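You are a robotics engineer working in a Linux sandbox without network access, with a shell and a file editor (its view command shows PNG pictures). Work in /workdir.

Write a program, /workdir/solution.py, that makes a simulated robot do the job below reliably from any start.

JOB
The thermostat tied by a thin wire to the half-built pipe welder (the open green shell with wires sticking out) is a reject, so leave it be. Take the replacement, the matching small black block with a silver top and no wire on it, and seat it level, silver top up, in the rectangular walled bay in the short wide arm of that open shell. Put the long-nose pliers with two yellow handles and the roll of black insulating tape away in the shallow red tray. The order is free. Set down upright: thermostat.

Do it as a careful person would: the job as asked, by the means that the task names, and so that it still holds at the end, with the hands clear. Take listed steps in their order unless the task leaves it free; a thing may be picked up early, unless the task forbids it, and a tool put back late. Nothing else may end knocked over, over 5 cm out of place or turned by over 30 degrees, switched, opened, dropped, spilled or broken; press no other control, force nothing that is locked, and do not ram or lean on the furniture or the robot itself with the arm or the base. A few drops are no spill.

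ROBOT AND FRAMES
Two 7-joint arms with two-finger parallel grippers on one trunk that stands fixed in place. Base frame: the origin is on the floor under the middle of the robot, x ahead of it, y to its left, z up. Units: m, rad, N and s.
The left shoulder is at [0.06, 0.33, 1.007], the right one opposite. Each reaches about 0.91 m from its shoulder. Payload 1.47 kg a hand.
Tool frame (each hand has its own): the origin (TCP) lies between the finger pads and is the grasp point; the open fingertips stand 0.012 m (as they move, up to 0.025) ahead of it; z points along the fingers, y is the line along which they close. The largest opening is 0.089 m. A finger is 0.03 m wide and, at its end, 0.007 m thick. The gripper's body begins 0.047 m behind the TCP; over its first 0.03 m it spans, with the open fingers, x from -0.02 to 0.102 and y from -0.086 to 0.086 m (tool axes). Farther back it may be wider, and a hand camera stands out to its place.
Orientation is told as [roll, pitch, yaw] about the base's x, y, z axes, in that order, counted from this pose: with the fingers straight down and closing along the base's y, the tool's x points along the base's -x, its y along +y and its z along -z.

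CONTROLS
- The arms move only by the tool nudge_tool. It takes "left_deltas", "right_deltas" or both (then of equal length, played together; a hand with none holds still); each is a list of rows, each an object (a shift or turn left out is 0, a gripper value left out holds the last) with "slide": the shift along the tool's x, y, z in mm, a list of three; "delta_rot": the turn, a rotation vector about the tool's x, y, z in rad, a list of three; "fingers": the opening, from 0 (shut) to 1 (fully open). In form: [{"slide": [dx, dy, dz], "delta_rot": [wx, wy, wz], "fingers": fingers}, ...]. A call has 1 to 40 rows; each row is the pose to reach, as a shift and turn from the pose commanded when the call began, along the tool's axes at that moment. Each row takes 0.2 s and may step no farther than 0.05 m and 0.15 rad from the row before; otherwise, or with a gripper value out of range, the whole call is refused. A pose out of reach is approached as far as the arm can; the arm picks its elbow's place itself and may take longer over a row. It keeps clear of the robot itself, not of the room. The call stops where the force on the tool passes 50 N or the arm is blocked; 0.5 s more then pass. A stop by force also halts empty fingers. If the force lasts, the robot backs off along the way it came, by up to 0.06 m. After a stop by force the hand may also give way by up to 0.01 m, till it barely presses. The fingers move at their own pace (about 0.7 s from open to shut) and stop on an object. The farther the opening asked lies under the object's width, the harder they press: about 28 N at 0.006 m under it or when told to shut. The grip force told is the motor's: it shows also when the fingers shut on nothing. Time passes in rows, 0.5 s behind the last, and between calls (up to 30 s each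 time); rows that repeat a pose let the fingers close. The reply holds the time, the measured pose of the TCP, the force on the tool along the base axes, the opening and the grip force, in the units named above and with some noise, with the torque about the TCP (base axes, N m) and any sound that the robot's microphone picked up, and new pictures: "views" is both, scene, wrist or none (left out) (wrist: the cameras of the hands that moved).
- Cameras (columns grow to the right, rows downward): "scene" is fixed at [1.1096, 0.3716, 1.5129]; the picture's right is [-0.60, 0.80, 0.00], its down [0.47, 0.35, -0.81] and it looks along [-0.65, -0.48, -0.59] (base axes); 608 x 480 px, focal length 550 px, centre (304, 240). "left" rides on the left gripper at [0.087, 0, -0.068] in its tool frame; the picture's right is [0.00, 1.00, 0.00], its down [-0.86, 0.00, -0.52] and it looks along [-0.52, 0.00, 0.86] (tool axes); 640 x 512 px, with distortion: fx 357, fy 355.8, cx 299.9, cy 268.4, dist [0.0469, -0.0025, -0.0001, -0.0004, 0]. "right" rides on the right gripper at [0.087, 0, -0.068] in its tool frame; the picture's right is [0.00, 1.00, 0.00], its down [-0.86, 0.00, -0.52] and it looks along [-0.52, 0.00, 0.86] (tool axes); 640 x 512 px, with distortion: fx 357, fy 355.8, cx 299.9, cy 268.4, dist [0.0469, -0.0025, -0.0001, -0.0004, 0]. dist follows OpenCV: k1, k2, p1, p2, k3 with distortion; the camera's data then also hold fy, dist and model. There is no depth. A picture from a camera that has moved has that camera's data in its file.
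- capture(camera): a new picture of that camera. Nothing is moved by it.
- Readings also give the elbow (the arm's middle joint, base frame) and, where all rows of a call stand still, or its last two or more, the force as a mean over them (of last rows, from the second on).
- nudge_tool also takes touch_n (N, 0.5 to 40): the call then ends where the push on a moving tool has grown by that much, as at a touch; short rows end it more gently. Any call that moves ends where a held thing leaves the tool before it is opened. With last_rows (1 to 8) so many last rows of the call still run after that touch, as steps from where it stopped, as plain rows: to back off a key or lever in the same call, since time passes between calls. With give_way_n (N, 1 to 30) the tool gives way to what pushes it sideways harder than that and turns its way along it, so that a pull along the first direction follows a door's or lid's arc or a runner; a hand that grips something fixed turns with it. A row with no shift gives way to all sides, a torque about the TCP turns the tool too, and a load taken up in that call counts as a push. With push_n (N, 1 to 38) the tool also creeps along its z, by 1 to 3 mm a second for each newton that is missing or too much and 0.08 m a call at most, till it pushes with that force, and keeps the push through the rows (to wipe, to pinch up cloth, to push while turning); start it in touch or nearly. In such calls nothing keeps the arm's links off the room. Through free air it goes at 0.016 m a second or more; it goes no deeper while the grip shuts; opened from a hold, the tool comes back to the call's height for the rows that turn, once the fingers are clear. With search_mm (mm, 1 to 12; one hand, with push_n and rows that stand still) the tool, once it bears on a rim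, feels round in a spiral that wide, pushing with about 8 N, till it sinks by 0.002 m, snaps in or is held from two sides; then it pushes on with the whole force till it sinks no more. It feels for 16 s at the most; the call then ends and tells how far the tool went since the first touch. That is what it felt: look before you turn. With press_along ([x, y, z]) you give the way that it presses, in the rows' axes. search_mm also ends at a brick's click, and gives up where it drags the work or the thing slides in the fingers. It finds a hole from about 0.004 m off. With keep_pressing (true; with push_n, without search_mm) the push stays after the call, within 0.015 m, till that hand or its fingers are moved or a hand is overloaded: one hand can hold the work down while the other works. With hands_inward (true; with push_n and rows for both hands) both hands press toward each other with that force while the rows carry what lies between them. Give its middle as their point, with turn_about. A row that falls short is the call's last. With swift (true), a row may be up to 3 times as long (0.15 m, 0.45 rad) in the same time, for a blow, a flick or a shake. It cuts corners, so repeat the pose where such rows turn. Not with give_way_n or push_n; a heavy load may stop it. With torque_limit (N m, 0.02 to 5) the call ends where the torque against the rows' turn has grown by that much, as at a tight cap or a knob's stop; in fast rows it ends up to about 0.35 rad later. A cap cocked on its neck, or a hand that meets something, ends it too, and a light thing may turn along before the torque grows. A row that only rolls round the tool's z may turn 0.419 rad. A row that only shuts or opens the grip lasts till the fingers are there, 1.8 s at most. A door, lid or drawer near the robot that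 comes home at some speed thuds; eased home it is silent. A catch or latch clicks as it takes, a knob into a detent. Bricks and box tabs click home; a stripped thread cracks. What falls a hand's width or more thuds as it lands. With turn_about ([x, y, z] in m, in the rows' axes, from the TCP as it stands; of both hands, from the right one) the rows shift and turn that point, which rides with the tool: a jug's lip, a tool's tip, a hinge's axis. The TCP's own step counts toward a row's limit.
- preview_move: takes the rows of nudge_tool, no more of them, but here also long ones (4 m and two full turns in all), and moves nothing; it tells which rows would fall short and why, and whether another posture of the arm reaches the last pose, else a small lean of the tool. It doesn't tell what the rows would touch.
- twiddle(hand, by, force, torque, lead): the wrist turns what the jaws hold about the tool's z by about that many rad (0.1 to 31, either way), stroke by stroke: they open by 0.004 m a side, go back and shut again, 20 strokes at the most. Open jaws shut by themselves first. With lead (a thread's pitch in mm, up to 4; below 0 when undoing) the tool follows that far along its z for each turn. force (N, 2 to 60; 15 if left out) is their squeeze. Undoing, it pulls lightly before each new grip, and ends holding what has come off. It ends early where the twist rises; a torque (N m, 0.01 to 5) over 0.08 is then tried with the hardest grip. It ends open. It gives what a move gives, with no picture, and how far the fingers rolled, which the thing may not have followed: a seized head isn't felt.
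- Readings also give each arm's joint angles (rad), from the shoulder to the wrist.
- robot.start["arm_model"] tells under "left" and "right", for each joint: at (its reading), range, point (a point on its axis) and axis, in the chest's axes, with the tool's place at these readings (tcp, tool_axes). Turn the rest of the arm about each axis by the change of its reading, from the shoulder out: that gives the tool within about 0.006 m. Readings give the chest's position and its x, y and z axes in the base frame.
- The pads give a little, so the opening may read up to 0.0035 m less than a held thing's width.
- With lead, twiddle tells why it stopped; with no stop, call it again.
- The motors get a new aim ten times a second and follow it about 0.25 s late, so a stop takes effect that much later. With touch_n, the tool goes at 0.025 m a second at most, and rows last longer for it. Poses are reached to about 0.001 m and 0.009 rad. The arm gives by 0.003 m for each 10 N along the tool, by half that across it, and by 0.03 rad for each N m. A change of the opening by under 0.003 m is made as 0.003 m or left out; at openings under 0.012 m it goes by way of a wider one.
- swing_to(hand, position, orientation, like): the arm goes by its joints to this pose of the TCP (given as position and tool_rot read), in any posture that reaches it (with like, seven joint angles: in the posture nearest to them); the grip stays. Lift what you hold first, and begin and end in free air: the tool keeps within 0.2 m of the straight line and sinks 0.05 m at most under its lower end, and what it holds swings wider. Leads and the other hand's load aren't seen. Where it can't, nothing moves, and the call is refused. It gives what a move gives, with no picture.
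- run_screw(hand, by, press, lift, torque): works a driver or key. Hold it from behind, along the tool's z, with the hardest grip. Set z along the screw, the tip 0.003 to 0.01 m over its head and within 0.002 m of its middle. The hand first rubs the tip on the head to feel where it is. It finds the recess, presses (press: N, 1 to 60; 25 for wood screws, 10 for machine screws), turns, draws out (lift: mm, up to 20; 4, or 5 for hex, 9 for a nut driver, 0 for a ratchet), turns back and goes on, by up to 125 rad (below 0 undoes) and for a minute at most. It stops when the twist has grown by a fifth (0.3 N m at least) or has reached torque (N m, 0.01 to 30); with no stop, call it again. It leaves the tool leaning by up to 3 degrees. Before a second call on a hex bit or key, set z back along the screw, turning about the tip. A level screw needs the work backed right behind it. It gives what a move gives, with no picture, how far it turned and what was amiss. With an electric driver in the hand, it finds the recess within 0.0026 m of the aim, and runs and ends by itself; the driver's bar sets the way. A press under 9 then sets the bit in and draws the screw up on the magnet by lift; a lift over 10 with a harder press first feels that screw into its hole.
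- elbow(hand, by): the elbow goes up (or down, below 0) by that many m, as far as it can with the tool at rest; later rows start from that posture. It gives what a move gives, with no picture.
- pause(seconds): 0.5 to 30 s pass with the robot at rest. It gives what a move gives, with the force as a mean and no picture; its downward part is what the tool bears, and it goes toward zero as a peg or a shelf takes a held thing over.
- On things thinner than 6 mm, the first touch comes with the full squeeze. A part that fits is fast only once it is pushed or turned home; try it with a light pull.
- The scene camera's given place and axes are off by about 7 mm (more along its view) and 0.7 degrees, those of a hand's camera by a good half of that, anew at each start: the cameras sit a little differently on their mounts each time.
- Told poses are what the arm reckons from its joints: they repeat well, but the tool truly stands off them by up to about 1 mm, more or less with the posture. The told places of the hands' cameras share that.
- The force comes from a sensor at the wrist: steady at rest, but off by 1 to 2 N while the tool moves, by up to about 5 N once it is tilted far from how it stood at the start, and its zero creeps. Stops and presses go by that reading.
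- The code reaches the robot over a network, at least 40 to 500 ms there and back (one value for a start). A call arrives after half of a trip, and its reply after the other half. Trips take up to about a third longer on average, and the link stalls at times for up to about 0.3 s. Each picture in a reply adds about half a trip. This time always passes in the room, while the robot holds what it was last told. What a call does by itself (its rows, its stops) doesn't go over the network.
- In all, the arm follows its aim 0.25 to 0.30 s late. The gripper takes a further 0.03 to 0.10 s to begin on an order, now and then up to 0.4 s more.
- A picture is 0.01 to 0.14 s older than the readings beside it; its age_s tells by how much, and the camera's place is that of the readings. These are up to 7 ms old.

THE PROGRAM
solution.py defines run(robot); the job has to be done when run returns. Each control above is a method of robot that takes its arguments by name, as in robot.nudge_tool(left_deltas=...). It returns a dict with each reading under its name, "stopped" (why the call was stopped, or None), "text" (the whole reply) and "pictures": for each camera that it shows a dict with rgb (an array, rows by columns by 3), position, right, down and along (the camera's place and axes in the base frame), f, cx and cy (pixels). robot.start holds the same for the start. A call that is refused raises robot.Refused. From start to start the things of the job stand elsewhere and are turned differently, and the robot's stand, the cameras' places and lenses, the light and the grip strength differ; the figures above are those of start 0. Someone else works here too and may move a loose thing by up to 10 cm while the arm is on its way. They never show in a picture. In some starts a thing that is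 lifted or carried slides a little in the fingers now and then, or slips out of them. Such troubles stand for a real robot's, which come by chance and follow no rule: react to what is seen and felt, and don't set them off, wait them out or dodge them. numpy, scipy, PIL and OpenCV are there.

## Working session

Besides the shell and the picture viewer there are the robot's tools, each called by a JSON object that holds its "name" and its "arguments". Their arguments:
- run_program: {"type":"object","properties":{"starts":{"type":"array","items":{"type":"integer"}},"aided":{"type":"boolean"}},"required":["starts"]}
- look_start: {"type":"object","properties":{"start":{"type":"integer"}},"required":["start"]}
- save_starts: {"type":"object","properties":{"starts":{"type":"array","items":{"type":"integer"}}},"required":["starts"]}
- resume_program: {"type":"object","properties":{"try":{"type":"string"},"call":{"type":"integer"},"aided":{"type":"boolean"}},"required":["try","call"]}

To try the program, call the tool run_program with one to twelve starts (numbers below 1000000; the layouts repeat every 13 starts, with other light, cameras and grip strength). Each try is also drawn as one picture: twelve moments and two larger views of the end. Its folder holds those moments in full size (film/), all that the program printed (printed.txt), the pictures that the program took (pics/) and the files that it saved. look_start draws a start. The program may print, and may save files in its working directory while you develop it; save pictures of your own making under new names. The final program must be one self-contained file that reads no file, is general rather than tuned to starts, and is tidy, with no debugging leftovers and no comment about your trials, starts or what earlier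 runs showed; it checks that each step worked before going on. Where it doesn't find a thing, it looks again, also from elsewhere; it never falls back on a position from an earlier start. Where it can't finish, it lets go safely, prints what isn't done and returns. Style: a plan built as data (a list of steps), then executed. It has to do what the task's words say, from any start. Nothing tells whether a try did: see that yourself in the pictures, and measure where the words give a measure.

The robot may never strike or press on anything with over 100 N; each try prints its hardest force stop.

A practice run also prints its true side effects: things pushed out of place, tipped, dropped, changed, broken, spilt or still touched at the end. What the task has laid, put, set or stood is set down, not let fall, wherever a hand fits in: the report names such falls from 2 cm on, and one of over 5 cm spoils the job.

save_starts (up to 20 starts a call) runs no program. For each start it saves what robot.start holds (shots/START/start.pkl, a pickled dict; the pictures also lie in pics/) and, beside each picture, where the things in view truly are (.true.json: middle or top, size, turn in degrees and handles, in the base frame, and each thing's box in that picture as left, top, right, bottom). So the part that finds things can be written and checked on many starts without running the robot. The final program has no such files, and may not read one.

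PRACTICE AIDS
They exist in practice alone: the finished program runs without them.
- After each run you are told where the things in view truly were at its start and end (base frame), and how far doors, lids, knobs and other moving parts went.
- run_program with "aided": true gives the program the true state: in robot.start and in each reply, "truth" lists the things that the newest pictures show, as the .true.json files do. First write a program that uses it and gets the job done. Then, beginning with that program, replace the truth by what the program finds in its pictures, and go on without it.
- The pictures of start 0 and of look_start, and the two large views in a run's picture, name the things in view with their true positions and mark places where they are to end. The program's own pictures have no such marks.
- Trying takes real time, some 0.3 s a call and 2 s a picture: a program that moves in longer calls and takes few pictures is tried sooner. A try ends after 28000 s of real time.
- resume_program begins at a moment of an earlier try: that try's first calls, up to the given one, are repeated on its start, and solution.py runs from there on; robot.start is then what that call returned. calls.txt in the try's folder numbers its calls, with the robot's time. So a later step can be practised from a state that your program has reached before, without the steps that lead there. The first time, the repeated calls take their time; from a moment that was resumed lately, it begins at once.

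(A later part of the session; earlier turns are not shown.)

```bash
cd /workdir && ls && wc -l src/*.py && cat build.sh && ls tools && ls -d runs/* 2>/dev/null | tail -5
```

```text
__pycache__
build.sh
pics
runs
shots
solution.py
src
src_v1
src_v2
src_v3
src_v4
src_v5
src_v6
src_v7
start0
tools
view
   96 src/10_geometry.py
  217 src/20_views.py
  289 src/30_things.py
  110 src/35_tumbled.py
   28 src/40_calibration.py
  160 src/50_hand.py
  437 src/60_planning.py
  405 src/70_job.py
 1742 total
#!/bin/sh
cd /workdir
if [ "$1" = final ]; then cat src/*.py > solution.py; else cat src/*.py tools/tail.py > solution.py; fi
python -m py_compile solution.py && wc -l solution.py
a1.py
a2.py
a3.py
a4.py
a5.py
a6.py
a7.py
bay.py
bays.py
brief.py
calib.py
cam.py
cur.py
d2.py
d3.py
d4.py
d5.py
dev.py
drops.py
e2.py
ends.py
exp1.py
exp10.py
exp11.py
exp12.py
exp2.py
exp3.py
exp4.py
exp5.py
exp6.py
exp7.py
exp8.py
exp9.py
far.py
final_v7.py
fing.py
h1.py
h2.py
h3.py
k1.py
lay.pkl
lay.py
lg.sh
meas0.py
mont.py
motion.py
mv.py
p1.py
p2.py
p3.py
p4.py
p5.py
p6.py
planall.py
rec.sh
sh.py
slips.py
sub.py
summ.py
t1.py
t2.py
t3.py
t4.py
t5.py
t6.py
t7.py
t8.py
tail.py
tr.py
tr1.py
trays.py
v1.py
v2.py
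v3.py
v4.py
v5.py
v6.py
w1.py
w2.py
wire.py
x.py
y.py
runs/044_start451
runs/045_start1692
runs/045_start1699
runs/045_start1702
runs/045_start1712
```

```bash
cd /workdir && cat src/70_job.py
```

```text
# ---------------------------------------------------------------- knowing where things are

KINDS = (SHELL, TRAY, PLIERS, TAPE, THERMOSTAT)
CLOSE_LOOKS = {THERMOSTAT: (0, 0.18), SHELL: (0, 0.20), TAPE: (0, 0.22),        # aim along the thing, distance
               PLIERS: (-0.04, 0.24), TRAY: (0, 0.27)}
WIDE_LOOKS = [("right", (0.73, -0.28), 0.52, 0.55), ("left", (0.68, 0.10), 0.45, 0.5),  # hand, aim, distance, lean
              ("right", (0.62, -0.10), 0.32, 0.3), ("right", (0.62, -0.42), 0.32, 0.3),
              ("right", (0.85, -0.45), 0.34, 0.6), ("right", (0.85, -0.12), 0.34, 0.6),
              ("left", (0.62, 0.25), 0.32, 0.3), ("left", (0.82, 0.15), 0.34, 0.55)]
FAINT, SURE = 0.2, 0.68                     # qualities of a sighting
LIKE = 0.42                                 # how well the colours of a tumbled thing match at least
BASELINE = 0.06                             # between two pictures that show a thing in depth
WIRE_REACH = (0.06, 0.17)                   # how near to the bay and how far from it the reject can lie
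WIRE = 0.18                                 # how brightly its wire shows at least


class Eyes:
    """Keeps track of the things on the bench."""

    def __init__(self, robot):
        self.hands = {side: Hand(robot, side) for side in ("left", "right")}
        self.known, self.first_seen, self.handled, self.ground = {}, {}, set(), []
        self.wide_views, self.close_views = [], []

    def hand(self, side):
        """A hand to work with; the other one gets out of the way."""
        for other in self.hands.values():
            if other.side != side:
                other.park()
        return self.hands[side]

    def nearest(self, where, side):
        """The side to look from: the given one unless the other is much nearer."""
        return min(self.hands, key=lambda near: apart(pose(self.hands[near].shoulder), where) - 0.22 * (near == side))

    def note(self, kind, where):
        self.known[kind] = where
        self.first_seen.setdefault(kind, where)
        self.ground.append(where[:3, 3])

    def spot(self, view, kind, centre, radius, least):
        count = 8 if kind is THERMOSTAT and radius > 0.1 else 3
        found = sightings(view, kind, centre, radius, count,
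                          lambda where: resting(where, {} if kind in (TRAY, SHELL) else self.known))
        return [sighting for sighting in found if sighting.quality > least]

    def may_be_reject(self, kind, where):
        return kind is THERMOSTAT and (
            SHELL not in self.known or WIRE_REACH[0] < apart(where, self.known[SHELL]) < WIRE_REACH[1])

    def wide_look(self, side, aim, distance, lean):
        return self.hand(side).look(np.array([*aim, BENCH]), distance, lean)

    def survey(self):
        for look in WIDE_LOOKS[:2]:
            self.wide_views.append(self.wide_look(*look))
            for kind in (kind for kind in KINDS if kind not in self.known):
                for sighting in self.spot(self.wide_views[-1], kind, look[1], 0.36, SURE):
                    if kind not in self.known and not self.may_be_reject(kind, sighting.pose):
                        self.note(kind, sighting.pose)

    def candidates(self, view, kind, centre, radius):
        found = self.spot(view, kind, centre, radius, FAINT)
        found.sort(key=lambda sighting: 0.2 * self.may_be_reject(kind, sighting.pose) - sighting.quality)
        return [sighting.pose for sighting in found[:3]]

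    def inspect(self, kind, hint, side):
        """The thing's pose if a close look shows it at the hint; where it may lie aslant, two looks."""
        hand, (along, distance) = self.hand(self.nearest(hint, side)), CLOSE_LOOKS[kind]
        view = hand.look(moved(on_bench(hint), (along, 0, 0.015)), distance)
        self.close_views = self.close_views[-2:] + [view]
        best = next(iter(self.spot(view, kind, hint[:2, 3], 0.03, FAINT)), None)
        if best is None or self.may_be_reject(kind, best.pose) and wire_strength(view, best.pose) > WIRE:
            return None
        if best.quality > SURE and kind not in self.handled:
            return best.pose
        across = (best.pose if kind is PLIERS else hand.tool)[:3, 1]
        where, support = fit_aslant([view, hand.look_aside(BASELINE * across)], kind, best.pose)
        lie = inverse(resting(where, self.known)) @ where
        if best.quality > SURE and abs(lie[2, 3]) < 0.003 and tilt(lie) < 0.08:
            return best.pose
        return where if support > SURE else None

    def chances(self, near, radius):
        """A grid, and how likely a thing that fell near a point is to lie at each cell."""
        grid = Grid(near, radius, 0.002)
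        spots = grid.points(BENCH)
        chance = ramp(np.linalg.norm(spots[..., :2] - near[:2], axis=-1), 1.35 * radius, 0)
        chance *= spots[..., 0] > min(point[0] for point in self.ground) - 0.05        # nearer by, the bench ends
        if SHELL in self.known:
            chance *= 1 - grid.drawn(moved(self.known[SHELL], flat(HEATER)))
        return grid, chance.astype(np.float32)

    def inspect_tumbled(self, kind, near, side):
        """The thing's pose if looks from three sides show it near a point, in whatever attitude."""
        hand, target = self.hand(self.nearest(pose(near), side)), np.r_[near[:2], BENCH + 0.015]
        distance = CLOSE_LOOKS[kind][1] + 0.02
        views = [hand.look(target, distance, lean=0.7), hand.look(target, distance)]
        views.append(hand.look_aside(BASELINE * hand.tool[:3, 1]))
        self.close_views = views
        where, match = fit_tumbled(views, kind, *self.chances(near, 0.15))
        wired = self.may_be_reject(kind, where) and tilt(where) < SLANTED and wire_strength(views[1], where) > WIRE
        return where if match > LIKE and not wired else None

    def search(self, kind, side):
        """What each further look finds: where the thing was last, around there, then anywhere on the bench."""
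        def inspected(hints):
            for hint in hints:
                if all(apart(hint, other) > 0.015 for other in tried):
                    tried.append(hint)
                    yield self.inspect(kind, hint, side)

        tried = []
        if kind in self.known:
            last = self.known[kind]
            yield from inspected([last])
            yield from inspected(self.candidates(self.close_views[-1], kind, last[:2, 3], 0.13)[:1])
            view = self.wide_look(self.nearest(last, side), last[:2, 3], 0.34, 0.3)
            yield from inspected(self.candidates(view, kind, last[:2, 3], 0.2))
            if kind in self.handled:
                middle = moved(last, skin_points(kind)).mean(axis=0)
                yield self.inspect_tumbled(kind, middle, side)
                rolled = fit_tumbled([view], kind, *self.chances(middle, 0.3))[0]
                yield self.inspect_tumbled(kind, moved(rolled, skin_points(kind)).mean(axis=0), side)
        for look in sorted(WIDE_LOOKS, key=lambda look: look[0] != side):
            yield from inspected(self.candidates(self.wide_look(*look), kind, look[1], 0.25))

    def locate(self, kind, side):
        """Find a thing with a close look, and bring its neighbours in that picture up to date."""
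        where = next((where for where in self.search(kind, side) if where is not None), None)
        if where is None:
            raise Trouble(f"the {kind.name} is nowhere to be seen")
        self.note(kind, where)
        for other, last in self.known.items():
            if other not in (kind, SHELL) and apart(last, where) < 0.17:
                for sighting in self.spot(self.close_views[-1], other, last[:2, 3], 0.025, 0.8)[:1]:
                    self.known[other] = sighting.pose


# ---------------------------------------------------------------- moving things

TOUCH = 4.0                                 # N
STEADY = (4, 0.08)                          # how far a thing just seen may seem to have moved: mm, rad
SLIDING = 0.005                             # a thing that slid this far in the lift is taken anew


class Job(Eyes):

    def __init__(self, robot):
        super().__init__(robot)
        self.moves, self.misses = 0, {kind: [] for kind in KINDS}

    def choose(self, kind, goal, hand):
        """The transfer that takes a thing to its goal or, where there is none, a move that makes way for it."""
        where = self.known[kind]
        room = Surroundings(self.known, kind, goal.kind, self.wide_views + self.close_views, self.misses[kind])
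        if kind is TRAY:
            return best_slide(hand, room, where, self.first_seen[kind])
        if tilt(where) < SLANTED and len(self.misses[kind]) % 3 < 2:
            plan = best_transfer(hand, room, kind, alike(kind, where), GRASPS[kind], goal, self.known)
            if plan:
                return plan
        grasps = goal.fitting_grasps(hand, room, kind, self.known)
        if not grasps and kind is PLIERS and TAPE in self.known and goal.holds(TAPE, self.known):
            others = {other: at for other, at in self.known.items() if other is not TAPE}
            if goal.fitting_grasps(hand, Surroundings(others, kind, goal.kind, [], []), kind, others):
                self.locate(TAPE, hand.side)
                return self.choose(TAPE, goal, hand)
        if not grasps:
            raise Trouble(f"there is no room for the {kind.name} in the {goal.kind.name}")
        options, bench = pinches(kind, self.known), Bench(hand, grasps, self.ground)
        plans = [best_transfer(helper, room, kind, where[None], options, bench, self.known)
                 for helper in self.hands.values()]
        plan = (min(filter(None, plans), key=lambda plan: plan.cost, default=None)
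                or best_drag(hand, room, kind, bench, self.known))
        if not plan:
            raise Trouble(f"there is no way to move the {kind.name}")
        return plan

    def drag(self, plan):
        hand = self.hand(plan.hand.side)
        self.handled.add(plan.kind)
        hand.travel(shifted(plan.tool, 0.015 * UP), opening=NEARLY_SHUT)
        if not hand.move(shifted(plan.tool, -0.012 * UP), pace=0.0015, touch=TOUCH / 2):
            raise Trouble(f"the fingers did not meet the {plan.kind.name}")
        hand.drag(plan.shift, TOUCH)
        self.known[plan.kind] = shifted(self.known[plan.kind], plan.shift)

    def slide(self, plan):
        hand = self.hand(plan.hand.side)
        hand.travel(shifted(plan.tool, 0.035 * UP), opening=plan.opening)
        hand.move(plan.tool, pace=0.005, touch=TOUCH)
        tool = hand.aim
        if tool[2, 3] > plan.tool[2, 3] + 0.006:
            self.misses[TRAY].append(plan.tool)
            raise Trouble("the fingers met something at the tray's wall")
        try:
            hand.grip(0.0)
            hand.move(plan.shift @ tool, pace=0.004, touch=3 * TOUCH)
        finally:
            self.known[TRAY] = hand.tool @ inverse(tool) @ self.known[TRAY]
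            hand.grip(plan.opening)
        hand.wait_for_rest()

    def pick(self, plan):
        hand, option, name = self.hand(plan.hand.side), plan.grasp, plan.kind.name
        tool = plan.start @ option.tool
        hand.travel(shifted(tool, 0.03 * UP - 0.025 * tool[:3, 2]), opening=option.opening, picture=True)
        if tilt(plan.start) < SLANTED:
            where, support = fit_thing(hand.view(), plan.kind, plan.start, STEADY, least=0.4)
            if support < 0.5 or apart(where, plan.start) > 0.004:
                raise Trouble(f"the {name} is no longer where it was")
            plan.start, tool = where, where @ option.tool
        way_down = unit(tool[2, 1] * tool[:3, 1] - UP)      # in the plane of the pads
        self.handled.add(plan.kind)
        hand.move(shifted(tool, -0.03 * way_down), pace=0.015)
        met = hand.move(tool, pace=0.005, touch=TOUCH)
        if option.grounded and not met:
            hand.move(shifted(tool, 0.009 * way_down), pace=0.0015, touch=TOUCH)
        if hand.tool[2, 3] > tool[2, 3] + 0.003:
            self.misses[plan.kind].append(tool)
            raise Trouble(f"the fingers met something beside the {name}")
        if option.grounded:
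            hand.move(hand.aim @ pose((0, 0, fingertip(option.opening) - fingertip(option.width))))
        hand.grip(0.0)
        if abs(hand.opening - option.squeezed) > option.slack:
            self.misses[plan.kind].append(tool)
            raise Trouble(f"the fingers did not close on the {name}")
        plan.held = inverse(option.tool)
        plan.held[::2, 3] = (inverse(hand.tool) @ plan.start)[::2, 3]
        self.misses[plan.kind].clear()

    @staticmethod
    def check_grip(plan):
        """See how the thing sits in the fingers now. Gives the picture with the thing left out."""
        view = plan.hand.view(fingers=True)
        where, support = fit_held(view, plan.kind, view.tool @ plan.held, plan.grasp.pads)
        if support < 0.4 or not plan.hand.holding:
            plan.held = inverse(view.tool) @ shifted(view.tool @ plan.held, -0.008 * UP)
            raise Trouble(f"the {plan.kind.name} has slipped in the fingers")
        plan.held = inverse(view.tool) @ where
        view.hide_fingers(plan.hand.opening)
        for polygon, height in plan.kind.solids:
            view.hide(moved(where, np.vstack([flat(polygon), flat(polygon, height)])))
        return view

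    def check_place(self, plan, view):
        """See that the receiving thing is still there. Gives the nearest place at which the present grip fits in."""
        kind, hand, room = plan.goal.kind, plan.hand, plan.room
        places = poses_around(plan.place, (plan.goal.leeway, plan.goal.leeway, 0), MM)
        tools = places @ inverse(plan.held)
        fits = (np.isfinite(hand.strain(tools)) & (room.gaps(room.solids, tools, gripper_points(hand.opening)) > 0)
                & (room.gaps(room.solids, places, BODIES[plan.kind]) > 0))
        if not fits.any():
            raise Trouble(f"the {plan.kind.name} does not fit in as it sits in the fingers")
        where, support = fit_thing(view, kind, self.known[kind], STEADY, least=0.1)
        if support < 0.5 or apart(where, self.known[kind]) > 0.005:
            raise Trouble(f"the {kind.name} is no longer where it was")
        return where @ inverse(self.known[kind]) @ min(places[fits], key=lambda place: apart(place, plan.place))

    def lift(self, plan, target):
        """Lift the thing just over what lies between it and `target`. Gives its poses up here and over there."""
        hand, grip = plan.hand, inverse(plan.held)
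        way = hand.between(hand.aim, target @ grip, np.linspace(0, 1, 60), hand.roll) @ plan.held
        here, there = plan.room.lifts(way, np.vstack([BODIES[plan.kind], skin_points(plan.kind)[::3]]))
        hand.move(shifted(hand.aim, here * UP), pace=0.008, picture=True)
        return np.array([shifted(way[0], here * UP), shifted(target, there * UP)])

    @staticmethod
    def set_down(plan, place, way):
        """Lower the thing along `way` and on to its place, until something touches."""
        hand, grip = plan.hand, inverse(plan.held)
        if not hand.move(*[where @ grip for where in way], pace=0.004, touch=TOUCH + 2):
            hand.move(shifted(place, -plan.goal.feel * UP) @ grip, pace=0.0015, touch=TOUCH)

    @staticmethod
    def arrived(plan, place):
        """Whether the thing is down, or the fingertips are."""
        tool = inverse(place) @ plan.hand.tool
        tips = moved(tool, gripper_points(plan.hand.opening))[:, 2].min()
        return min((tool @ plan.held)[2, 3], tips) < plan.goal.early

    def feel_grip(self, plan, gauge):
        """Touch the thing down at `gauge` and learn from that how low it hangs. Gives whether it got there."""
        self.set_down(plan, gauge, [shifted(gauge, 0.004 * UP)])
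        where = plan.hand.tool @ plan.held
        error = where[2, 3] - gauge[2, 3]
        if error < plan.goal.feel:
            plan.held = inverse(plan.hand.tool) @ shifted(where, -error * UP)
        return error < plan.goal.feel

    def to_bench(self, plan, place):
        plan.hand.move(self.lift(plan, place)[1] @ inverse(plan.held), pace=0.012)
        self.set_down(plan, place, [shifted(place, 0.008 * UP)])

    def to_goal(self, plan):
        for aside in (0, 0.0015, -0.0015):
            way, before = self.lift(plan, plan.goal.way_in(plan.place, self.known)[0]), plan.held
            self.check_grip(plan)
            if not aside and -difference(before, plan.held)[2] > SLIDING:
                raise Trouble(f"the {plan.kind.name} is sliding out of the fingers")
            plan.hand.move(*way @ inverse(plan.held), pace=0.02, picture=True)
            place = self.check_place(plan, self.check_grip(plan)) @ pose((0, aside, 0))
            gauge = plan.goal.gauge(place, self.known)
            if gauge is None or self.feel_grip(plan, gauge):
                self.set_down(plan, place, plan.goal.way_in(place, self.known)[1:])
            if gauge is None and not self.arrived(plan, place):
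                self.check_grip(plan)
            if self.arrived(plan, place):
                return
        raise Trouble(f"the {plan.kind.name} does not go down into its place")

    def put_back(self, plan):
        """Take the thing back to where it lay or, if the arm is kept from that, straight down."""
        try:
            self.to_bench(plan, plan.start)
        except Trouble:
            if plan.hand.holding:
                plan.hand.move(shifted(plan.hand.aim, -0.07 * UP), pace=0.003, touch=TOUCH)

    def let_go(self, plan):
        hand = plan.hand
        if plan.held is not None:
            self.known[plan.kind] = hand.tool @ plan.held
        if hand.holding:
            hand.grip(max(hand.opening, plan.grasp.width, 0.01) + RELEASE)

    def transfer(self, plan):
        """Carry out a transfer; after trouble on the way the thing goes back to where it lay."""
        try:
            self.pick(plan)
            if plan.goal.kind:
                self.to_goal(plan)
            else:
                self.to_bench(plan, plan.place)
        except Trouble:
            if plan.held is not None and plan.hand.holding:
                self.put_back(plan)
            raise
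        finally:
            self.let_go(plan)
        if plan.goal.kind is TRAY:          # the fingers keep a tray that rocks on a cord from sliding off
            plan.hand.wait_for_rest()

    def attempt(self, step, tries):
        """Look, and act on what is seen, until the step is seen to be done. Gives whether it is."""
        for left in range(tries, -1, -1):
            try:
                for kind in dict.fromkeys((step.goal.kind, step.thing)):
                    self.locate(kind, step.side)
                done = step.goal.holds(step.thing, self.known)
                if done or not left:
                    return done
                plan = self.choose(step.thing, step.goal, self.hands[step.side])
            except Trouble as trouble:
                print(f"{step.text}: {trouble}")
                return False
            self.moves += 1
            try:
                {Transfer: self.transfer, Drag: self.drag, Slide: self.slide}[type(plan)](plan)
            except Trouble as trouble:
                print(f"{step.text}: {trouble}; looking again")


# ---------------------------------------------------------------- the plan

@dataclass
class Step:
    text: str
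    thing: Kind
    goal: Goal
    side: str


def make_plan(first_seen):
    return [
        Step("seat the spare thermostat in the shell's bay", THERMOSTAT, Bay(), "left"),
        Step("put the insulating tape in the red tray", TAPE, Tray(), "right"),
        Step("put the long-nose pliers in the red tray", PLIERS, Tray(), "right"),
        Step("leave the red tray where it stood", TRAY, Home(first_seen), "right"),
    ]


TRIES = (8, 6, 4, 0)                        # for each step, in each round through the plan; the last round only looks


def run(robot):
    """Go through the plan until a whole round finds nothing more to move, then clear the hands."""
    job = Job(robot)
    undone = plan = make_plan(job.first_seen)
    try:
        job.survey()
        for tries in TRIES:
            moves = job.moves
            undone = [step for step in plan if not job.attempt(step, tries)]
            if job.moves == moves and not undone:
                break
        for hand in job.hands.values():
            hand.park()
    except Trouble as trouble:
        print("stopped:", trouble)
    for step in plan:
        print("NOT DONE:" if step in undone else "done:", step.text)
```

```bash
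cd /workdir && cat src/60_planning.py
```

```text
# ---------------------------------------------------------------- grasps, and the room they need

HOVER = 0.05                                # a grasp or place must be in reach this much higher, too
SMALLEST_GAP, EASY_GAP = 0.001, 0.006
HEADROOM = 0.009                            # between a carried thing and what it passes over
RELEASE = 0.004                             # how much wider than a thing the fingers open to leave it
NEARLY_SHUT = 0.008                         # the opening with which they press on top of a thing


def gripper_points(opening):
    """Points on the fingers, just inside them, on their links and on the gripper's body, in the tool frame."""
    tip, half = fingertip(opening) / MM, opening / 2 / MM
    points = [(x, half + y, tip) for x in (-16, 0, 16) for y in (-3.5, 0, 3.5, 7)]
    points += [(x, half + y, tip - z) for x, y in ((-16, 0), (-16, 7), (-9, 14), (0, 10.5), (9, 14), (16, 7), (16, 0))
               for z in (9, 22, 36)]
    points += [(x, half + y, tip - z) for x in (-14, 14) for y, z in ((28, 55), (44, 73))]
    points += [(-20, 0, -47), (-20, 45, -47), (102, 20, -47), (-45, 20, -110)]
    return np.vstack([points, np.multiply(points, (1, -1, 1))]) * MM


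def tightness(gaps):
    return np.where(gaps < SMALLEST_GAP, np.inf, 8 * ramp(gaps, EASY_GAP, 0) ** 2)


def grown(mask, cells):
    return cv2.dilate(mask.astype(np.float32), np.ones((2 * cells + 1,) * 2, np.uint8))


def shrunk(mask, cells):
    return 1 - grown(1 - mask, cells)


@dataclass(eq=False)
class Grasp:
    tool: np.ndarray        # the tool's pose in the thing's frame
    pads: np.ndarray        # the point of the thing between the pads
    width: float            # of the thing there
    squeezed: float         # the opening while it is held
    opening: float          # the opening to come down with
    cost: float
    grounded: bool          # whether the fingertips have to feel for the bench first
    laid: np.ndarray        # how the thing is let go, relative to the way it will come to lie
    slack: float = 0.004    # how far the opening may differ from `squeezed`


def grasp(x, facing, lean, low, middle, width, squeezed, play, cost):
    """A grasp (mm) with the fingers' lowest corner at `low` and the pads centred on (x, 0, middle)."""
    sine, cosine, rise = abs(np.sin(lean)), np.cos(lean), middle - low
    rear = -16 * cosine - rise * sine / cosine
    front = min(-16 * cosine + rise * cosine / max(sine, 1e-6), 16 * cosine - (rise - 32 * sine) * sine / cosine)
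    tips = ((x, 0, low + 16 * sine) - np.sign(lean) * (rear + front) / 2 * bearing(facing)) * MM
    rotation = tool_rotation(facing, lean)
    return Grasp(tool=pose(tips - fingertip(squeezed * MM) * rotation[:, 2], rotation),
                 pads=np.array([x, 0, middle]) * MM, width=width * MM, squeezed=squeezed * MM,
                 opening=(width + 2 * play) * MM, cost=cost + 14 * lean ** 2 + 4 / play, grounded=low == 0,
                 laid=np.eye(4))


def canted(option, roll):
    """The same grasp with the thing let go rolled about its length, for which the arm reaches farther."""
    laid = pose(rotation=turn((roll, 0, 0)))
    tips = moved(laid @ option.tool, gripper_points(option.squeezed))[:, 2].min()
    return replace(option, laid=shifted(laid, -tips * UP), cost=option.cost + 8 + 30 * roll ** 2)


GRASPS = {
    THERMOSTAT: [grasp(0, 0, 0, low, 26, 6, 6, 5, cost) for low, cost in ((20.7, 0), (23, 4))],     # by the stem
    TAPE: [grasp(0, 0, lean, low, (low + 19) / 2, 62, 62, play, cost)
           for lean in np.arange(0, 1.0, 0.11) for low, cost in ((3, 0), (8.5, 0.5)) for play in (3.5, 8)],
    PLIERS: [grasp(x, facing, lean, 0, 4.5, 47, 32, play, cost)
             for x, cost in ((-55, 0), (-62, 0), (-47, 0.5), (-72, 1), (-82, 3)) for facing in (0, np.pi)
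             for lean in (-0.12, 0, 0.12, 0.24, 0.36, 0.48, 0.68) for play in (3, 7)
             if (x + 62) * lean * np.cos(facing) >= 0]}     # a raised edge of the pads would ride up the handles' bulge
GRASPS[PLIERS] += [canted(option, roll) for roll in (-0.45, -0.25, 0.25, 0.45)
                   for option in GRASPS[PLIERS] if option.tool[2, 2] > -np.cos(0.3)]
GRASPS[TRAY] = [replace(option, tool=wall @ option.tool)                                            # by a wall
                for x, facing, lean in product(range(-48, 49, 12), (0, np.pi), np.arange(0, 0.8, 0.15))
                for option in [grasp(x, facing, lean, 18, 24, 3, 3, 6, abs(x) / 40)]
                for wall in (flat_pose(0, 0.0835, 0, 0), flat_pose(0.0635, 0, 0, np.pi / 2))]
PINCHES = {     # point (mm), the axes that the pads must lie along, least and greatest width, depths, cost
    THERMOSTAT: [((0, 0, z), axes, width, width, (4, 10), cost)
                 for z in (13, 17) for axes, width, cost in (((1, 0, 1), 22.8, 0), ((0, 1, 1), 31, 1))]
    + [((0, 0, 26), (0, 0, 1), 6, 6, (5.3,), 2)],
    TAPE: [((0, 0, z), (0, 0, 1), 62, 62, (2, 7), 0) for z in (9.5, 15)],
    PLIERS: [((x, 0, 4.5), (1, 0, 0), 8, 19, (4.5, 9), 0) for x in (-3, 3)]
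    + [((x, side * y, 4.5), (1, 0, 0), 10, 13, (4.5, 9), 1.5) for x, y in ((-52, 16), (-70, 18)) for side in (1, -1)]}
LEANS = np.arange(-0.45, 0.91, 0.15)        # the hand's camera comes down first when it leans backward
SLANTED = 0.5                               # a thing tilted by more than this is first laid on the bench
BODIES = {kind: flat(spaced(edge, 48)) for kind, edge in (
    (THERMOSTAT, rectangle(16.5, 11.3)), (TAPE, arc(31)),
    (PLIERS, PLIERS_SIDE[:-2] + [(62, 7), (62, -7)] + mirrored(PLIERS_SIDE[:-2])[::-1] + PLIERS_SIDE[:1]))}


def resting(where, known):
    """The pose in which a thing would rest there: on the floor of the tray or the bay, or on the bench."""
    for goal in (goal for goal in (Tray, Bay) if goal.kind in known):
        inside = inverse(known[goal.kind]) @ where
        if np.all(np.abs(inside[:2, 3]) < goal.INSIDE):
            return known[goal.kind] @ flat_pose(*inside[:2, 3], goal.FLOOR, heading(inside))
    return on_bench(where)


def square_facings(where, axes):
    """The facings at which level jaws close squarely to the marked axes of a thing."""
    facings = heading(where) + np.radians(np.arange(0, 360, 2))
    skews = np.linalg.norm(np.c_[-np.sin(facings), np.cos(facings)] @ where[:2, :3] * axes, axis=1)
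    if skews.max() < 0.3:
        return facings[::15]
    return facings[(skews <= np.minimum(np.roll(skews, 1), np.roll(skews, -1))) & (skews < 0.6)]


def levelled(kind, option):
    """Set how a pinch lets its thing go: as nearly level as the hand can turn it, the lowest point on the bench."""
    upward = np.cross((1, 0, 0), option.tool[:3, 1]) if kind is PLIERS else UP
    x, _, z = upward @ option.tool[:3, :3]
    needed = wrapped(np.arctan2(x, -z), np.pi if kind is PLIERS else 2 * np.pi)
    lean = np.clip(needed, LEANS[0], LEANS[-1])
    laid = pose(rotation=tool_rotation(0, lean) @ option.tool[:3, :3].T)
    laid = flat_pose(0, 0, 0, -heading(laid)) @ laid
    thing, tips = (moved(laid, points)[:, 2].min() for points in
                   (skin_points(kind), moved(option.tool, gripper_points(option.squeezed))))
    option.laid = shifted(laid, -min(thing, tips) * UP)
    option.cost += 4 * lean ** 2 + 25 * abs(needed - lean) ** 1.5 + 500 * max(thing - tips, 0)
    return option


def pinches(kind, known):
    """Grasps from above on a thing however it lies; they are good only for laying it on the bench."""
    where, options = known[kind], []
    for point, axes, least, width, depths, cost in PINCHES[kind]:
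        centre = moved(where, np.multiply(point, MM))
        if point[1] * where[2, 1] < -5 or point[2] > 20 and tilt(where) > SLANTED:     # under or against the rest
            continue
        floor = resting(pose(centre), known)[2, 3]
        middle = max(centre[2] - floor, 0.004) / MM
        lows = {middle - depth if middle - depth > 2 else 0 for depth in depths}
        for facing, lean, low, play in product(square_facings(where, axes), LEANS, lows, (2.5, 6)):
            option = grasp(0, facing, lean, low, middle, width, (least + width) / 2, play,
                           cost - 10 * lean ** 2 + 6 / (middle - low))
            option.tool = inverse(where) @ flat_pose(*centre[:2], floor, 0) @ option.tool
            option.slack += (width - least) / 2 * MM
            options.append(levelled(kind, option))
    return options


def alike(kind, where):
    """All poses in which the thing lies just as it does at `where`."""
    yaws = np.arange(0, 2 * np.pi - 1e-6, kind.period or np.pi / 12)
    return where[..., None, :, :] @ np.array([flat_pose(0, 0, 0, yaw) for yaw in yaws])


class Surroundings:
    """What a thing on its way has to keep clear of: the other known things, and what pictures show."""

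    def __init__(self, known, kind, goal, views, misses):
        self.grid, self.solids, self.misses = Grid((known[kind] + known[goal])[:3, 3] / 2, 0.4, MM), [], misses
        self.tray = known.get(TRAY, pose())
        own, shell, bare, clutter, welders = (self.grid.blank() for _ in range(5))
        for other, where in known.items():
            for polygon, height in other.solids:
                mask = self.grid.drawn(moved(where, flat(polygon, height / 2)))
                if other is kind:
                    own += mask
                else:
                    self.solids.append(self.layer(mask, moved(where, flat(polygon, height))[:, 2].max()))
                    shell += mask * (other is SHELL)
        for view in views:
            pixels = view.pixels(self.grid.points(BENCH + 0.004))
            clear = sample(view.clear, pixels) > 0.99
            empty = sample(np.maximum(view.colour("bench"), view.colour("red")), pixels) > 0.4
            bare, clutter = np.where(clear, empty, bare), np.where(clear, ~empty, clutter)
            pixels = view.pixels(self.grid.points(BENCH + 0.03))
            welders = np.where(sample(view.clear, pixels) > 0.99, sample(view.colour("green"), pixels), welders)
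        own = grown(own, 7) > 0
        self.solids.append(self.layer(grown(shrunk(welders * (grown(shell, 20) == 0), 8), 9), BENCH + 0.042))
        self.clutter = [self.layer(grown(shrunk(clutter * ~own, 1), 1), BENCH + 0.007)]
        self.not_bare = [self.layer(shrunk(1 - np.maximum(bare, own), 2), BENCH + 0.007)]

    @staticmethod
    def layer(mask, top):
        return cv2.distanceTransform((mask < 0.5).astype(np.uint8), cv2.DIST_L2, 5) * MM, top

    def gaps(self, layers, poses, points):
        """For each pose, how near its points come to those layers."""
        points = placed(poses, points)
        cells = np.round(self.grid.cells(points)).astype(int).clip(0, self.grid.count - 1)
        index = cells[..., 1] * self.grid.count + cells[..., 0]
        return np.min([np.hypot(distance.take(index), np.maximum(points[..., 2] - top, 0)).min(axis=-1)
                       for distance, top in layers], axis=0)

    def cost(self, poses, points):
        loose = self.gaps(self.clutter, poses, points)
        return tightness(self.gaps(self.solids, poses, points)) + ramp(loose, 0.003, 0) + 2 * ramp(loose, 0.009, 0)

    def through_wall(self, tools, points):
        """For each tool pose, whether one finger has points below the tray's rim both inside and outside it."""
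        fingers = placed((inverse(self.tray) @ tools)[:, None], points.reshape(2, -1, 3))
        low, inside = fingers[..., 2] < Tray.RIM, np.all(np.abs(fingers[..., :2]) < Tray.INSIDE, axis=-1)
        return np.any(np.any(low & inside, axis=-1) & np.any(low & ~inside, axis=-1), axis=-1)

    def hand_cost(self, hand, tools, opening):
        """The cost of having the tool at each of these poses."""
        costs, points = hand.strain(pose(HOVER * UP) @ tools), gripper_points(opening)
        costs[tools[..., 2, 3] + np.min(tools[..., 2, :3] @ points.T, axis=-1) < BENCH - 0.003] = np.inf
        fine = np.isfinite(costs)
        costs[fine] += self.cost(tools[fine], points)
        fine = np.isfinite(costs)
        costs[fine] += np.where(self.through_wall(tools[fine], points), np.inf, 0)
        return costs

    def pick_cost(self, hand, tools, option):
        """The same for taking hold, dearer where the fingers have missed before."""
        costs, fingers = option.cost + self.hand_cost(hand, tools, option.opening), [(0, 0.03, 0.02), (0, -0.03, 0.02)]
        for miss in self.misses:
            distances = np.linalg.norm(placed(tools, fingers) - moved(miss, fingers), axis=-1).max(axis=-1)
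            costs += 3 * ramp(distances, 0.012, 0)
        return costs

    def lifts(self, way, points):
        """How far the ends of a way have to be lifted for a thing's points to pass over all that lies along it."""
        lowest = placed(way[[0, -1]], points)[..., 2].min(axis=1)
        for height in BENCH + np.arange(0.02, 0.07, 0.002):
            ends = max(height, *lowest) - lowest
            if self.gaps(self.solids, pose(np.outer(np.linspace(*ends, len(way)), UP)) @ way, points).min() > HEADROOM:
                break
        return ends


@dataclass(eq=False)
class Transfer:
    kind: Kind
    hand: Hand
    grasp: Grasp
    start: np.ndarray       # the thing's pose before
    place: np.ndarray       # and after
    goal: object
    room: Surroundings
    cost: float
    held: np.ndarray = None     # the thing's pose in the tool frame, once it is in the fingers


def best_transfer(hand, room, kind, starts, grasps, goal, known):
    """The cheapest way for a hand to take a thing, which lies at any of `starts`, to the goal; or None."""
    picks, best = [(room.pick_cost(hand, starts @ option.tool, option), option) for option in grasps], None
    picks = sorted((pick for pick in picks if np.isfinite(pick[0].min())), key=lambda pick: pick[0].min())
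    places, place_costs = goal.places(hand, room, kind, known) if picks else ([], [])
    for costs, option in picks if len(places) else []:
        hopeful = costs.min() + place_costs < (best.cost if best else np.inf)
        if hopeful.any():
            ends = alike(kind, places[hopeful])
            totals = costs.min() + place_costs[hopeful, None] + goal.hand_cost(hand, room, ends, option)
            if totals.min() < (best.cost if best else np.inf):
                place = ends.reshape(-1, 4, 4)[totals.argmin()] @ option.laid
                best = Transfer(kind, hand, option, starts[costs.argmin()], place, goal, room, totals.min())
    return best


@dataclass(eq=False)
class Drag:
    kind: Kind
    hand: Hand
    tool: np.ndarray        # with the fingertips on top of the thing
    shift: np.ndarray


def best_drag(hand, room, kind, goal, known):
    """How a hand draws a thing to the goal when there is no room for the fingers beside it; or None."""
    where, points = known[kind], skin_points(kind)
    middle, top = moved(where, points).mean(axis=0), moved(where, points)[:, 2].max()
    tools = np.array([pose((*middle[:2], top + fingertip(NEARLY_SHUT)), tool_rotation(facing))
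                      for facing in np.arange(0, 2 * np.pi, np.pi / 8)])
    places, costs = goal.places(hand, room, kind, known)
    for shift in (places[:, :3, 3] - on_bench(where)[:3, 3])[np.argsort(costs)[:np.isfinite(costs).sum()]]:
        way = pose(np.outer(np.linspace(0.008 / max(np.linalg.norm(shift), 0.008), 1, 12), shift))
        strains = room.hand_cost(hand, tools, NEARLY_SHUT) + hand.strain(way[-1] @ tools)
        if room.gaps(room.solids, way @ where, points).min() > 0 and np.isfinite(strains.min()):
            return Drag(kind, hand, tools[strains.argmin()], shift)
    return None


@dataclass(eq=False)
class Slide:
    hand: Hand
    tool: np.ndarray        # with a wall of the tray between the fingers
    opening: float
    shift: np.ndarray       # the tray's move on the bench
    cost: float


def best_slide(hand, room, where, home):
    """How a hand takes the tray, which stands at `where`, by a wall and slides it home."""
    yaw = heading(where) + wrapped(heading(home) - heading(where), TRAY.period)
    shift = flat_pose(*home[:2, 3], BENCH, yaw) @ inverse(on_bench(where))
    plans = []
    for option in GRASPS[TRAY]:
        tools = alike(TRAY, where) @ option.tool
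        costs = room.pick_cost(hand, tools, option) + hand.strain(shift @ tools)
        plans += [Slide(hand, tool, option.opening, shift, cost) for tool, cost in zip(tools, costs) if cost < np.inf]
    if not plans:
        raise Trouble("no wall of the tray can be taken hold of")
    return min(plans, key=lambda plan: plan.cost)


# ---------------------------------------------------------------- where things go

class Goal:
    kind = None             # the thing that receives
    early = 0.008           # a touch no farther up than this counts as having arrived
    feel = 0.012            # how far below the place the hand goes on feeling for it
    leeway = 0.0            # how far the place may be moved to suit the grip

    def hand_cost(self, hand, room, places, option):
        return room.hand_cost(hand, places @ (option.laid @ option.tool), option.width + RELEASE)

    def fitting_grasps(self, hand, room, kind, known):
        """The grasps with which a thing can be put here, each with the cost of doing so."""
        places, costs = self.places(hand, room, kind, known)
        totals = [costs[:, None] + self.hand_cost(hand, room, alike(kind, places), option) for option in GRASPS[kind]]
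        rated = [(option, option.cost + np.min(total, initial=np.inf)) for option, total in zip(GRASPS[kind], totals)]
        return sorted((pair for pair in rated if np.isfinite(pair[1])), key=lambda pair: pair[1])

    def gauge(self, place, known):
        """Where the thing can touch down on its way in, to show how low it hangs; or None."""

    def way_in(self, place, known):
        """The thing's poses on its way down to the place."""
        return [shifted(place, height * known[self.kind][:3, 2]) for height in (0.035, 0.01)]


class Bay(Goal):
    """The thermostat's place in the shell."""
    kind, early, feel = SHELL, 0.0015, 0.004
    FLOOR, INSIDE = 0.002, np.array([0.013, 0.0185])
    SEAT = flat_pose(0, 0, FLOOR, np.pi / 2)

    def places(self, hand, room, kind, known):
        return (known[SHELL] @ self.SEAT)[None], np.zeros(1)

    def gauge(self, place, known):
        """On the bay's wall."""
        return shifted(place, known[SHELL][:3, :3] @ (-18, 0, 6.9) * MM)

    def way_in(self, place, known):
        """Come down beside the wire that crosses the bay, and push it out just above the bay's walls."""
        return [shifted(place, known[SHELL][:3, :3] @ (x, 0, z) * MM)
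                for x, z in ((-18, 36), (-18, 9), (5, 9), (0.5, 9), (0.5, 3))]

    def holds(self, kind, known):
        inside = inverse(known[SHELL] @ self.SEAT) @ known[kind]
        return bool(np.all(np.abs(inside[:3, 3]) < (0.005, 0.0035, 0.004))
                    and tilt(inside) < 0.13 and abs(wrapped(heading(inside), np.pi)) < 0.2)


class Tray(Goal):
    """Places in the tray: the pliers lie corner to corner, the tape beside their jaws."""
    kind, early, feel, leeway = TRAY, 0.012, 0.001, 0.004
    FLOOR, RIM, INSIDE = 0.002, 0.030, np.array([0.063, 0.083])

    def free_places(self, room, kind, known):
        if kind is PLIERS:
            yaws = [quarter + side * angle for quarter in (np.pi / 2, -np.pi / 2) for side in (1, -1)
                    for angle in np.radians(np.arange(25, 38, 2))]
            middle, spans, step = pose((0.024, 0, 0)), (0.018, 0.006, 0), 0.0015
        else:
            yaws, middle, spans, step = [0.0], np.eye(4), (0.028, 0.048, 0), 0.002
        places = poses_around(known[TRAY] @ pose(self.FLOOR * UP), spans, step, np.outer(yaws, UP)) @ middle
        inside = np.abs(placed(inverse(known[TRAY]) @ places, BODIES[kind])[..., :2]) < self.INSIDE
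        places = places[inside.all(axis=(1, 2))]
        costs = room.cost(places, BODIES[kind])
        return places[np.isfinite(costs)], costs[np.isfinite(costs)]

    def crowding(self, hand, room, tapes, known):
        """The cost of laying the pliers down afterwards, with the tape at each of these poses."""
        places, costs = self.free_places(room, PLIERS, known)
        options = [option for option in GRASPS[PLIERS][::2] if np.isfinite(hand.strain(known[PLIERS] @ option.tool))]
        best = np.full(len(tapes), 40.0)
        if options and len(places):
            totals = costs + np.array([option.cost + self.hand_cost(hand, room, places, option) for option in options])
            for place, cost, choice in zip(places, totals.min(axis=0), totals.argmin(axis=0)):
                if np.isfinite(cost):
                    option = options[choice]
                    fingers = moved(option.laid @ option.tool, gripper_points(option.width + RELEASE))
                    taken = moved(place, np.vstack([BODIES[PLIERS], fingers[fingers[:, 2] < 0.022]]))
                    gaps = np.linalg.norm(tapes[:, None, :2, 3] - taken[:, :2], axis=-1).min(axis=1) - 0.032
                    best = np.minimum(best, cost + tightness(gaps))
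        return best

    def places(self, hand, room, kind, known):
        places, costs = self.free_places(room, kind, known)
        if kind is TAPE and PLIERS in known and not self.holds(PLIERS, known):
            costs = costs + self.crowding(hand, room, places, known)
        order = np.argsort(costs)[:300]
        return places[order], costs[order]

    def holds(self, kind, known):
        points = moved(inverse(known[TRAY]) @ known[kind], flat(kind.solids[0][0]))
        return bool(np.all(np.abs(points[:, :2]) < self.INSIDE + 0.003) and points[:, 2].mean() < 0.022)


class Home(Goal):
    """Where the tray was first seen; one that stands on a cord can creep away as it is filled."""
    kind = TRAY

    def __init__(self, first_seen):
        self.first_seen = first_seen

    def holds(self, kind, known):
        where, home = known[kind], self.first_seen[kind]
        return bool(apart(where, home) < 0.04 and abs(wrapped(heading(where) - heading(home), kind.period)) < 0.42)


class Bench(Goal):
    """A free spot nearby at which the hand `taker` gets one of the rated `grasps` on the thing.

    The bench surely extends between the points in `ground`, where things were seen to lie.
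    """

    def __init__(self, taker, grasps, ground):
        self.taker, self.grasps, self.ground = taker, grasps[:12], cv2.convexHull(np.float32(ground)[:, :2] / MM)

    def places(self, hand, room, kind, known):
        here, yaws = on_bench(known[kind]), np.arange(-4, 4) * kind.period / 8 if kind.period else np.zeros(1)
        spots = poses_around(here, (0.18, 0.18, 0), 0.009)
        spots = spots[[cv2.pointPolygonTest(self.ground, spot[:2, 3] / MM, True) > -10 for spot in spots]]
        places = spots[:, None] @ np.array([flat_pose(0, 0, 0, yaw) for yaw in yaws])
        costs = (tightness(room.gaps(room.not_bare, places, BODIES[kind]) / 3) + 0.5 * np.abs(yaws)
                 + 20 * np.linalg.norm(places[..., :3, 3] - here[:3, 3], axis=-1))
        places, costs = places[np.isfinite(costs)], costs[np.isfinite(costs)]
        costs += tightness(room.gaps(room.solids, places, BODIES[kind]) / 6)
        reach = np.min([cost + self.taker.strain(pose(HOVER * UP) @ alike(kind, places) @ option.tool)
                        for option, cost in self.grasps], axis=(0, 2))
        order = np.argsort(costs + reach)[:300]
        taking = np.min([cost + room.hand_cost(self.taker, alike(kind, places[order]) @ option.tool, option.opening)
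                         for option, cost in self.grasps], axis=(0, 2))
        return places[order], costs[order] + taking
```

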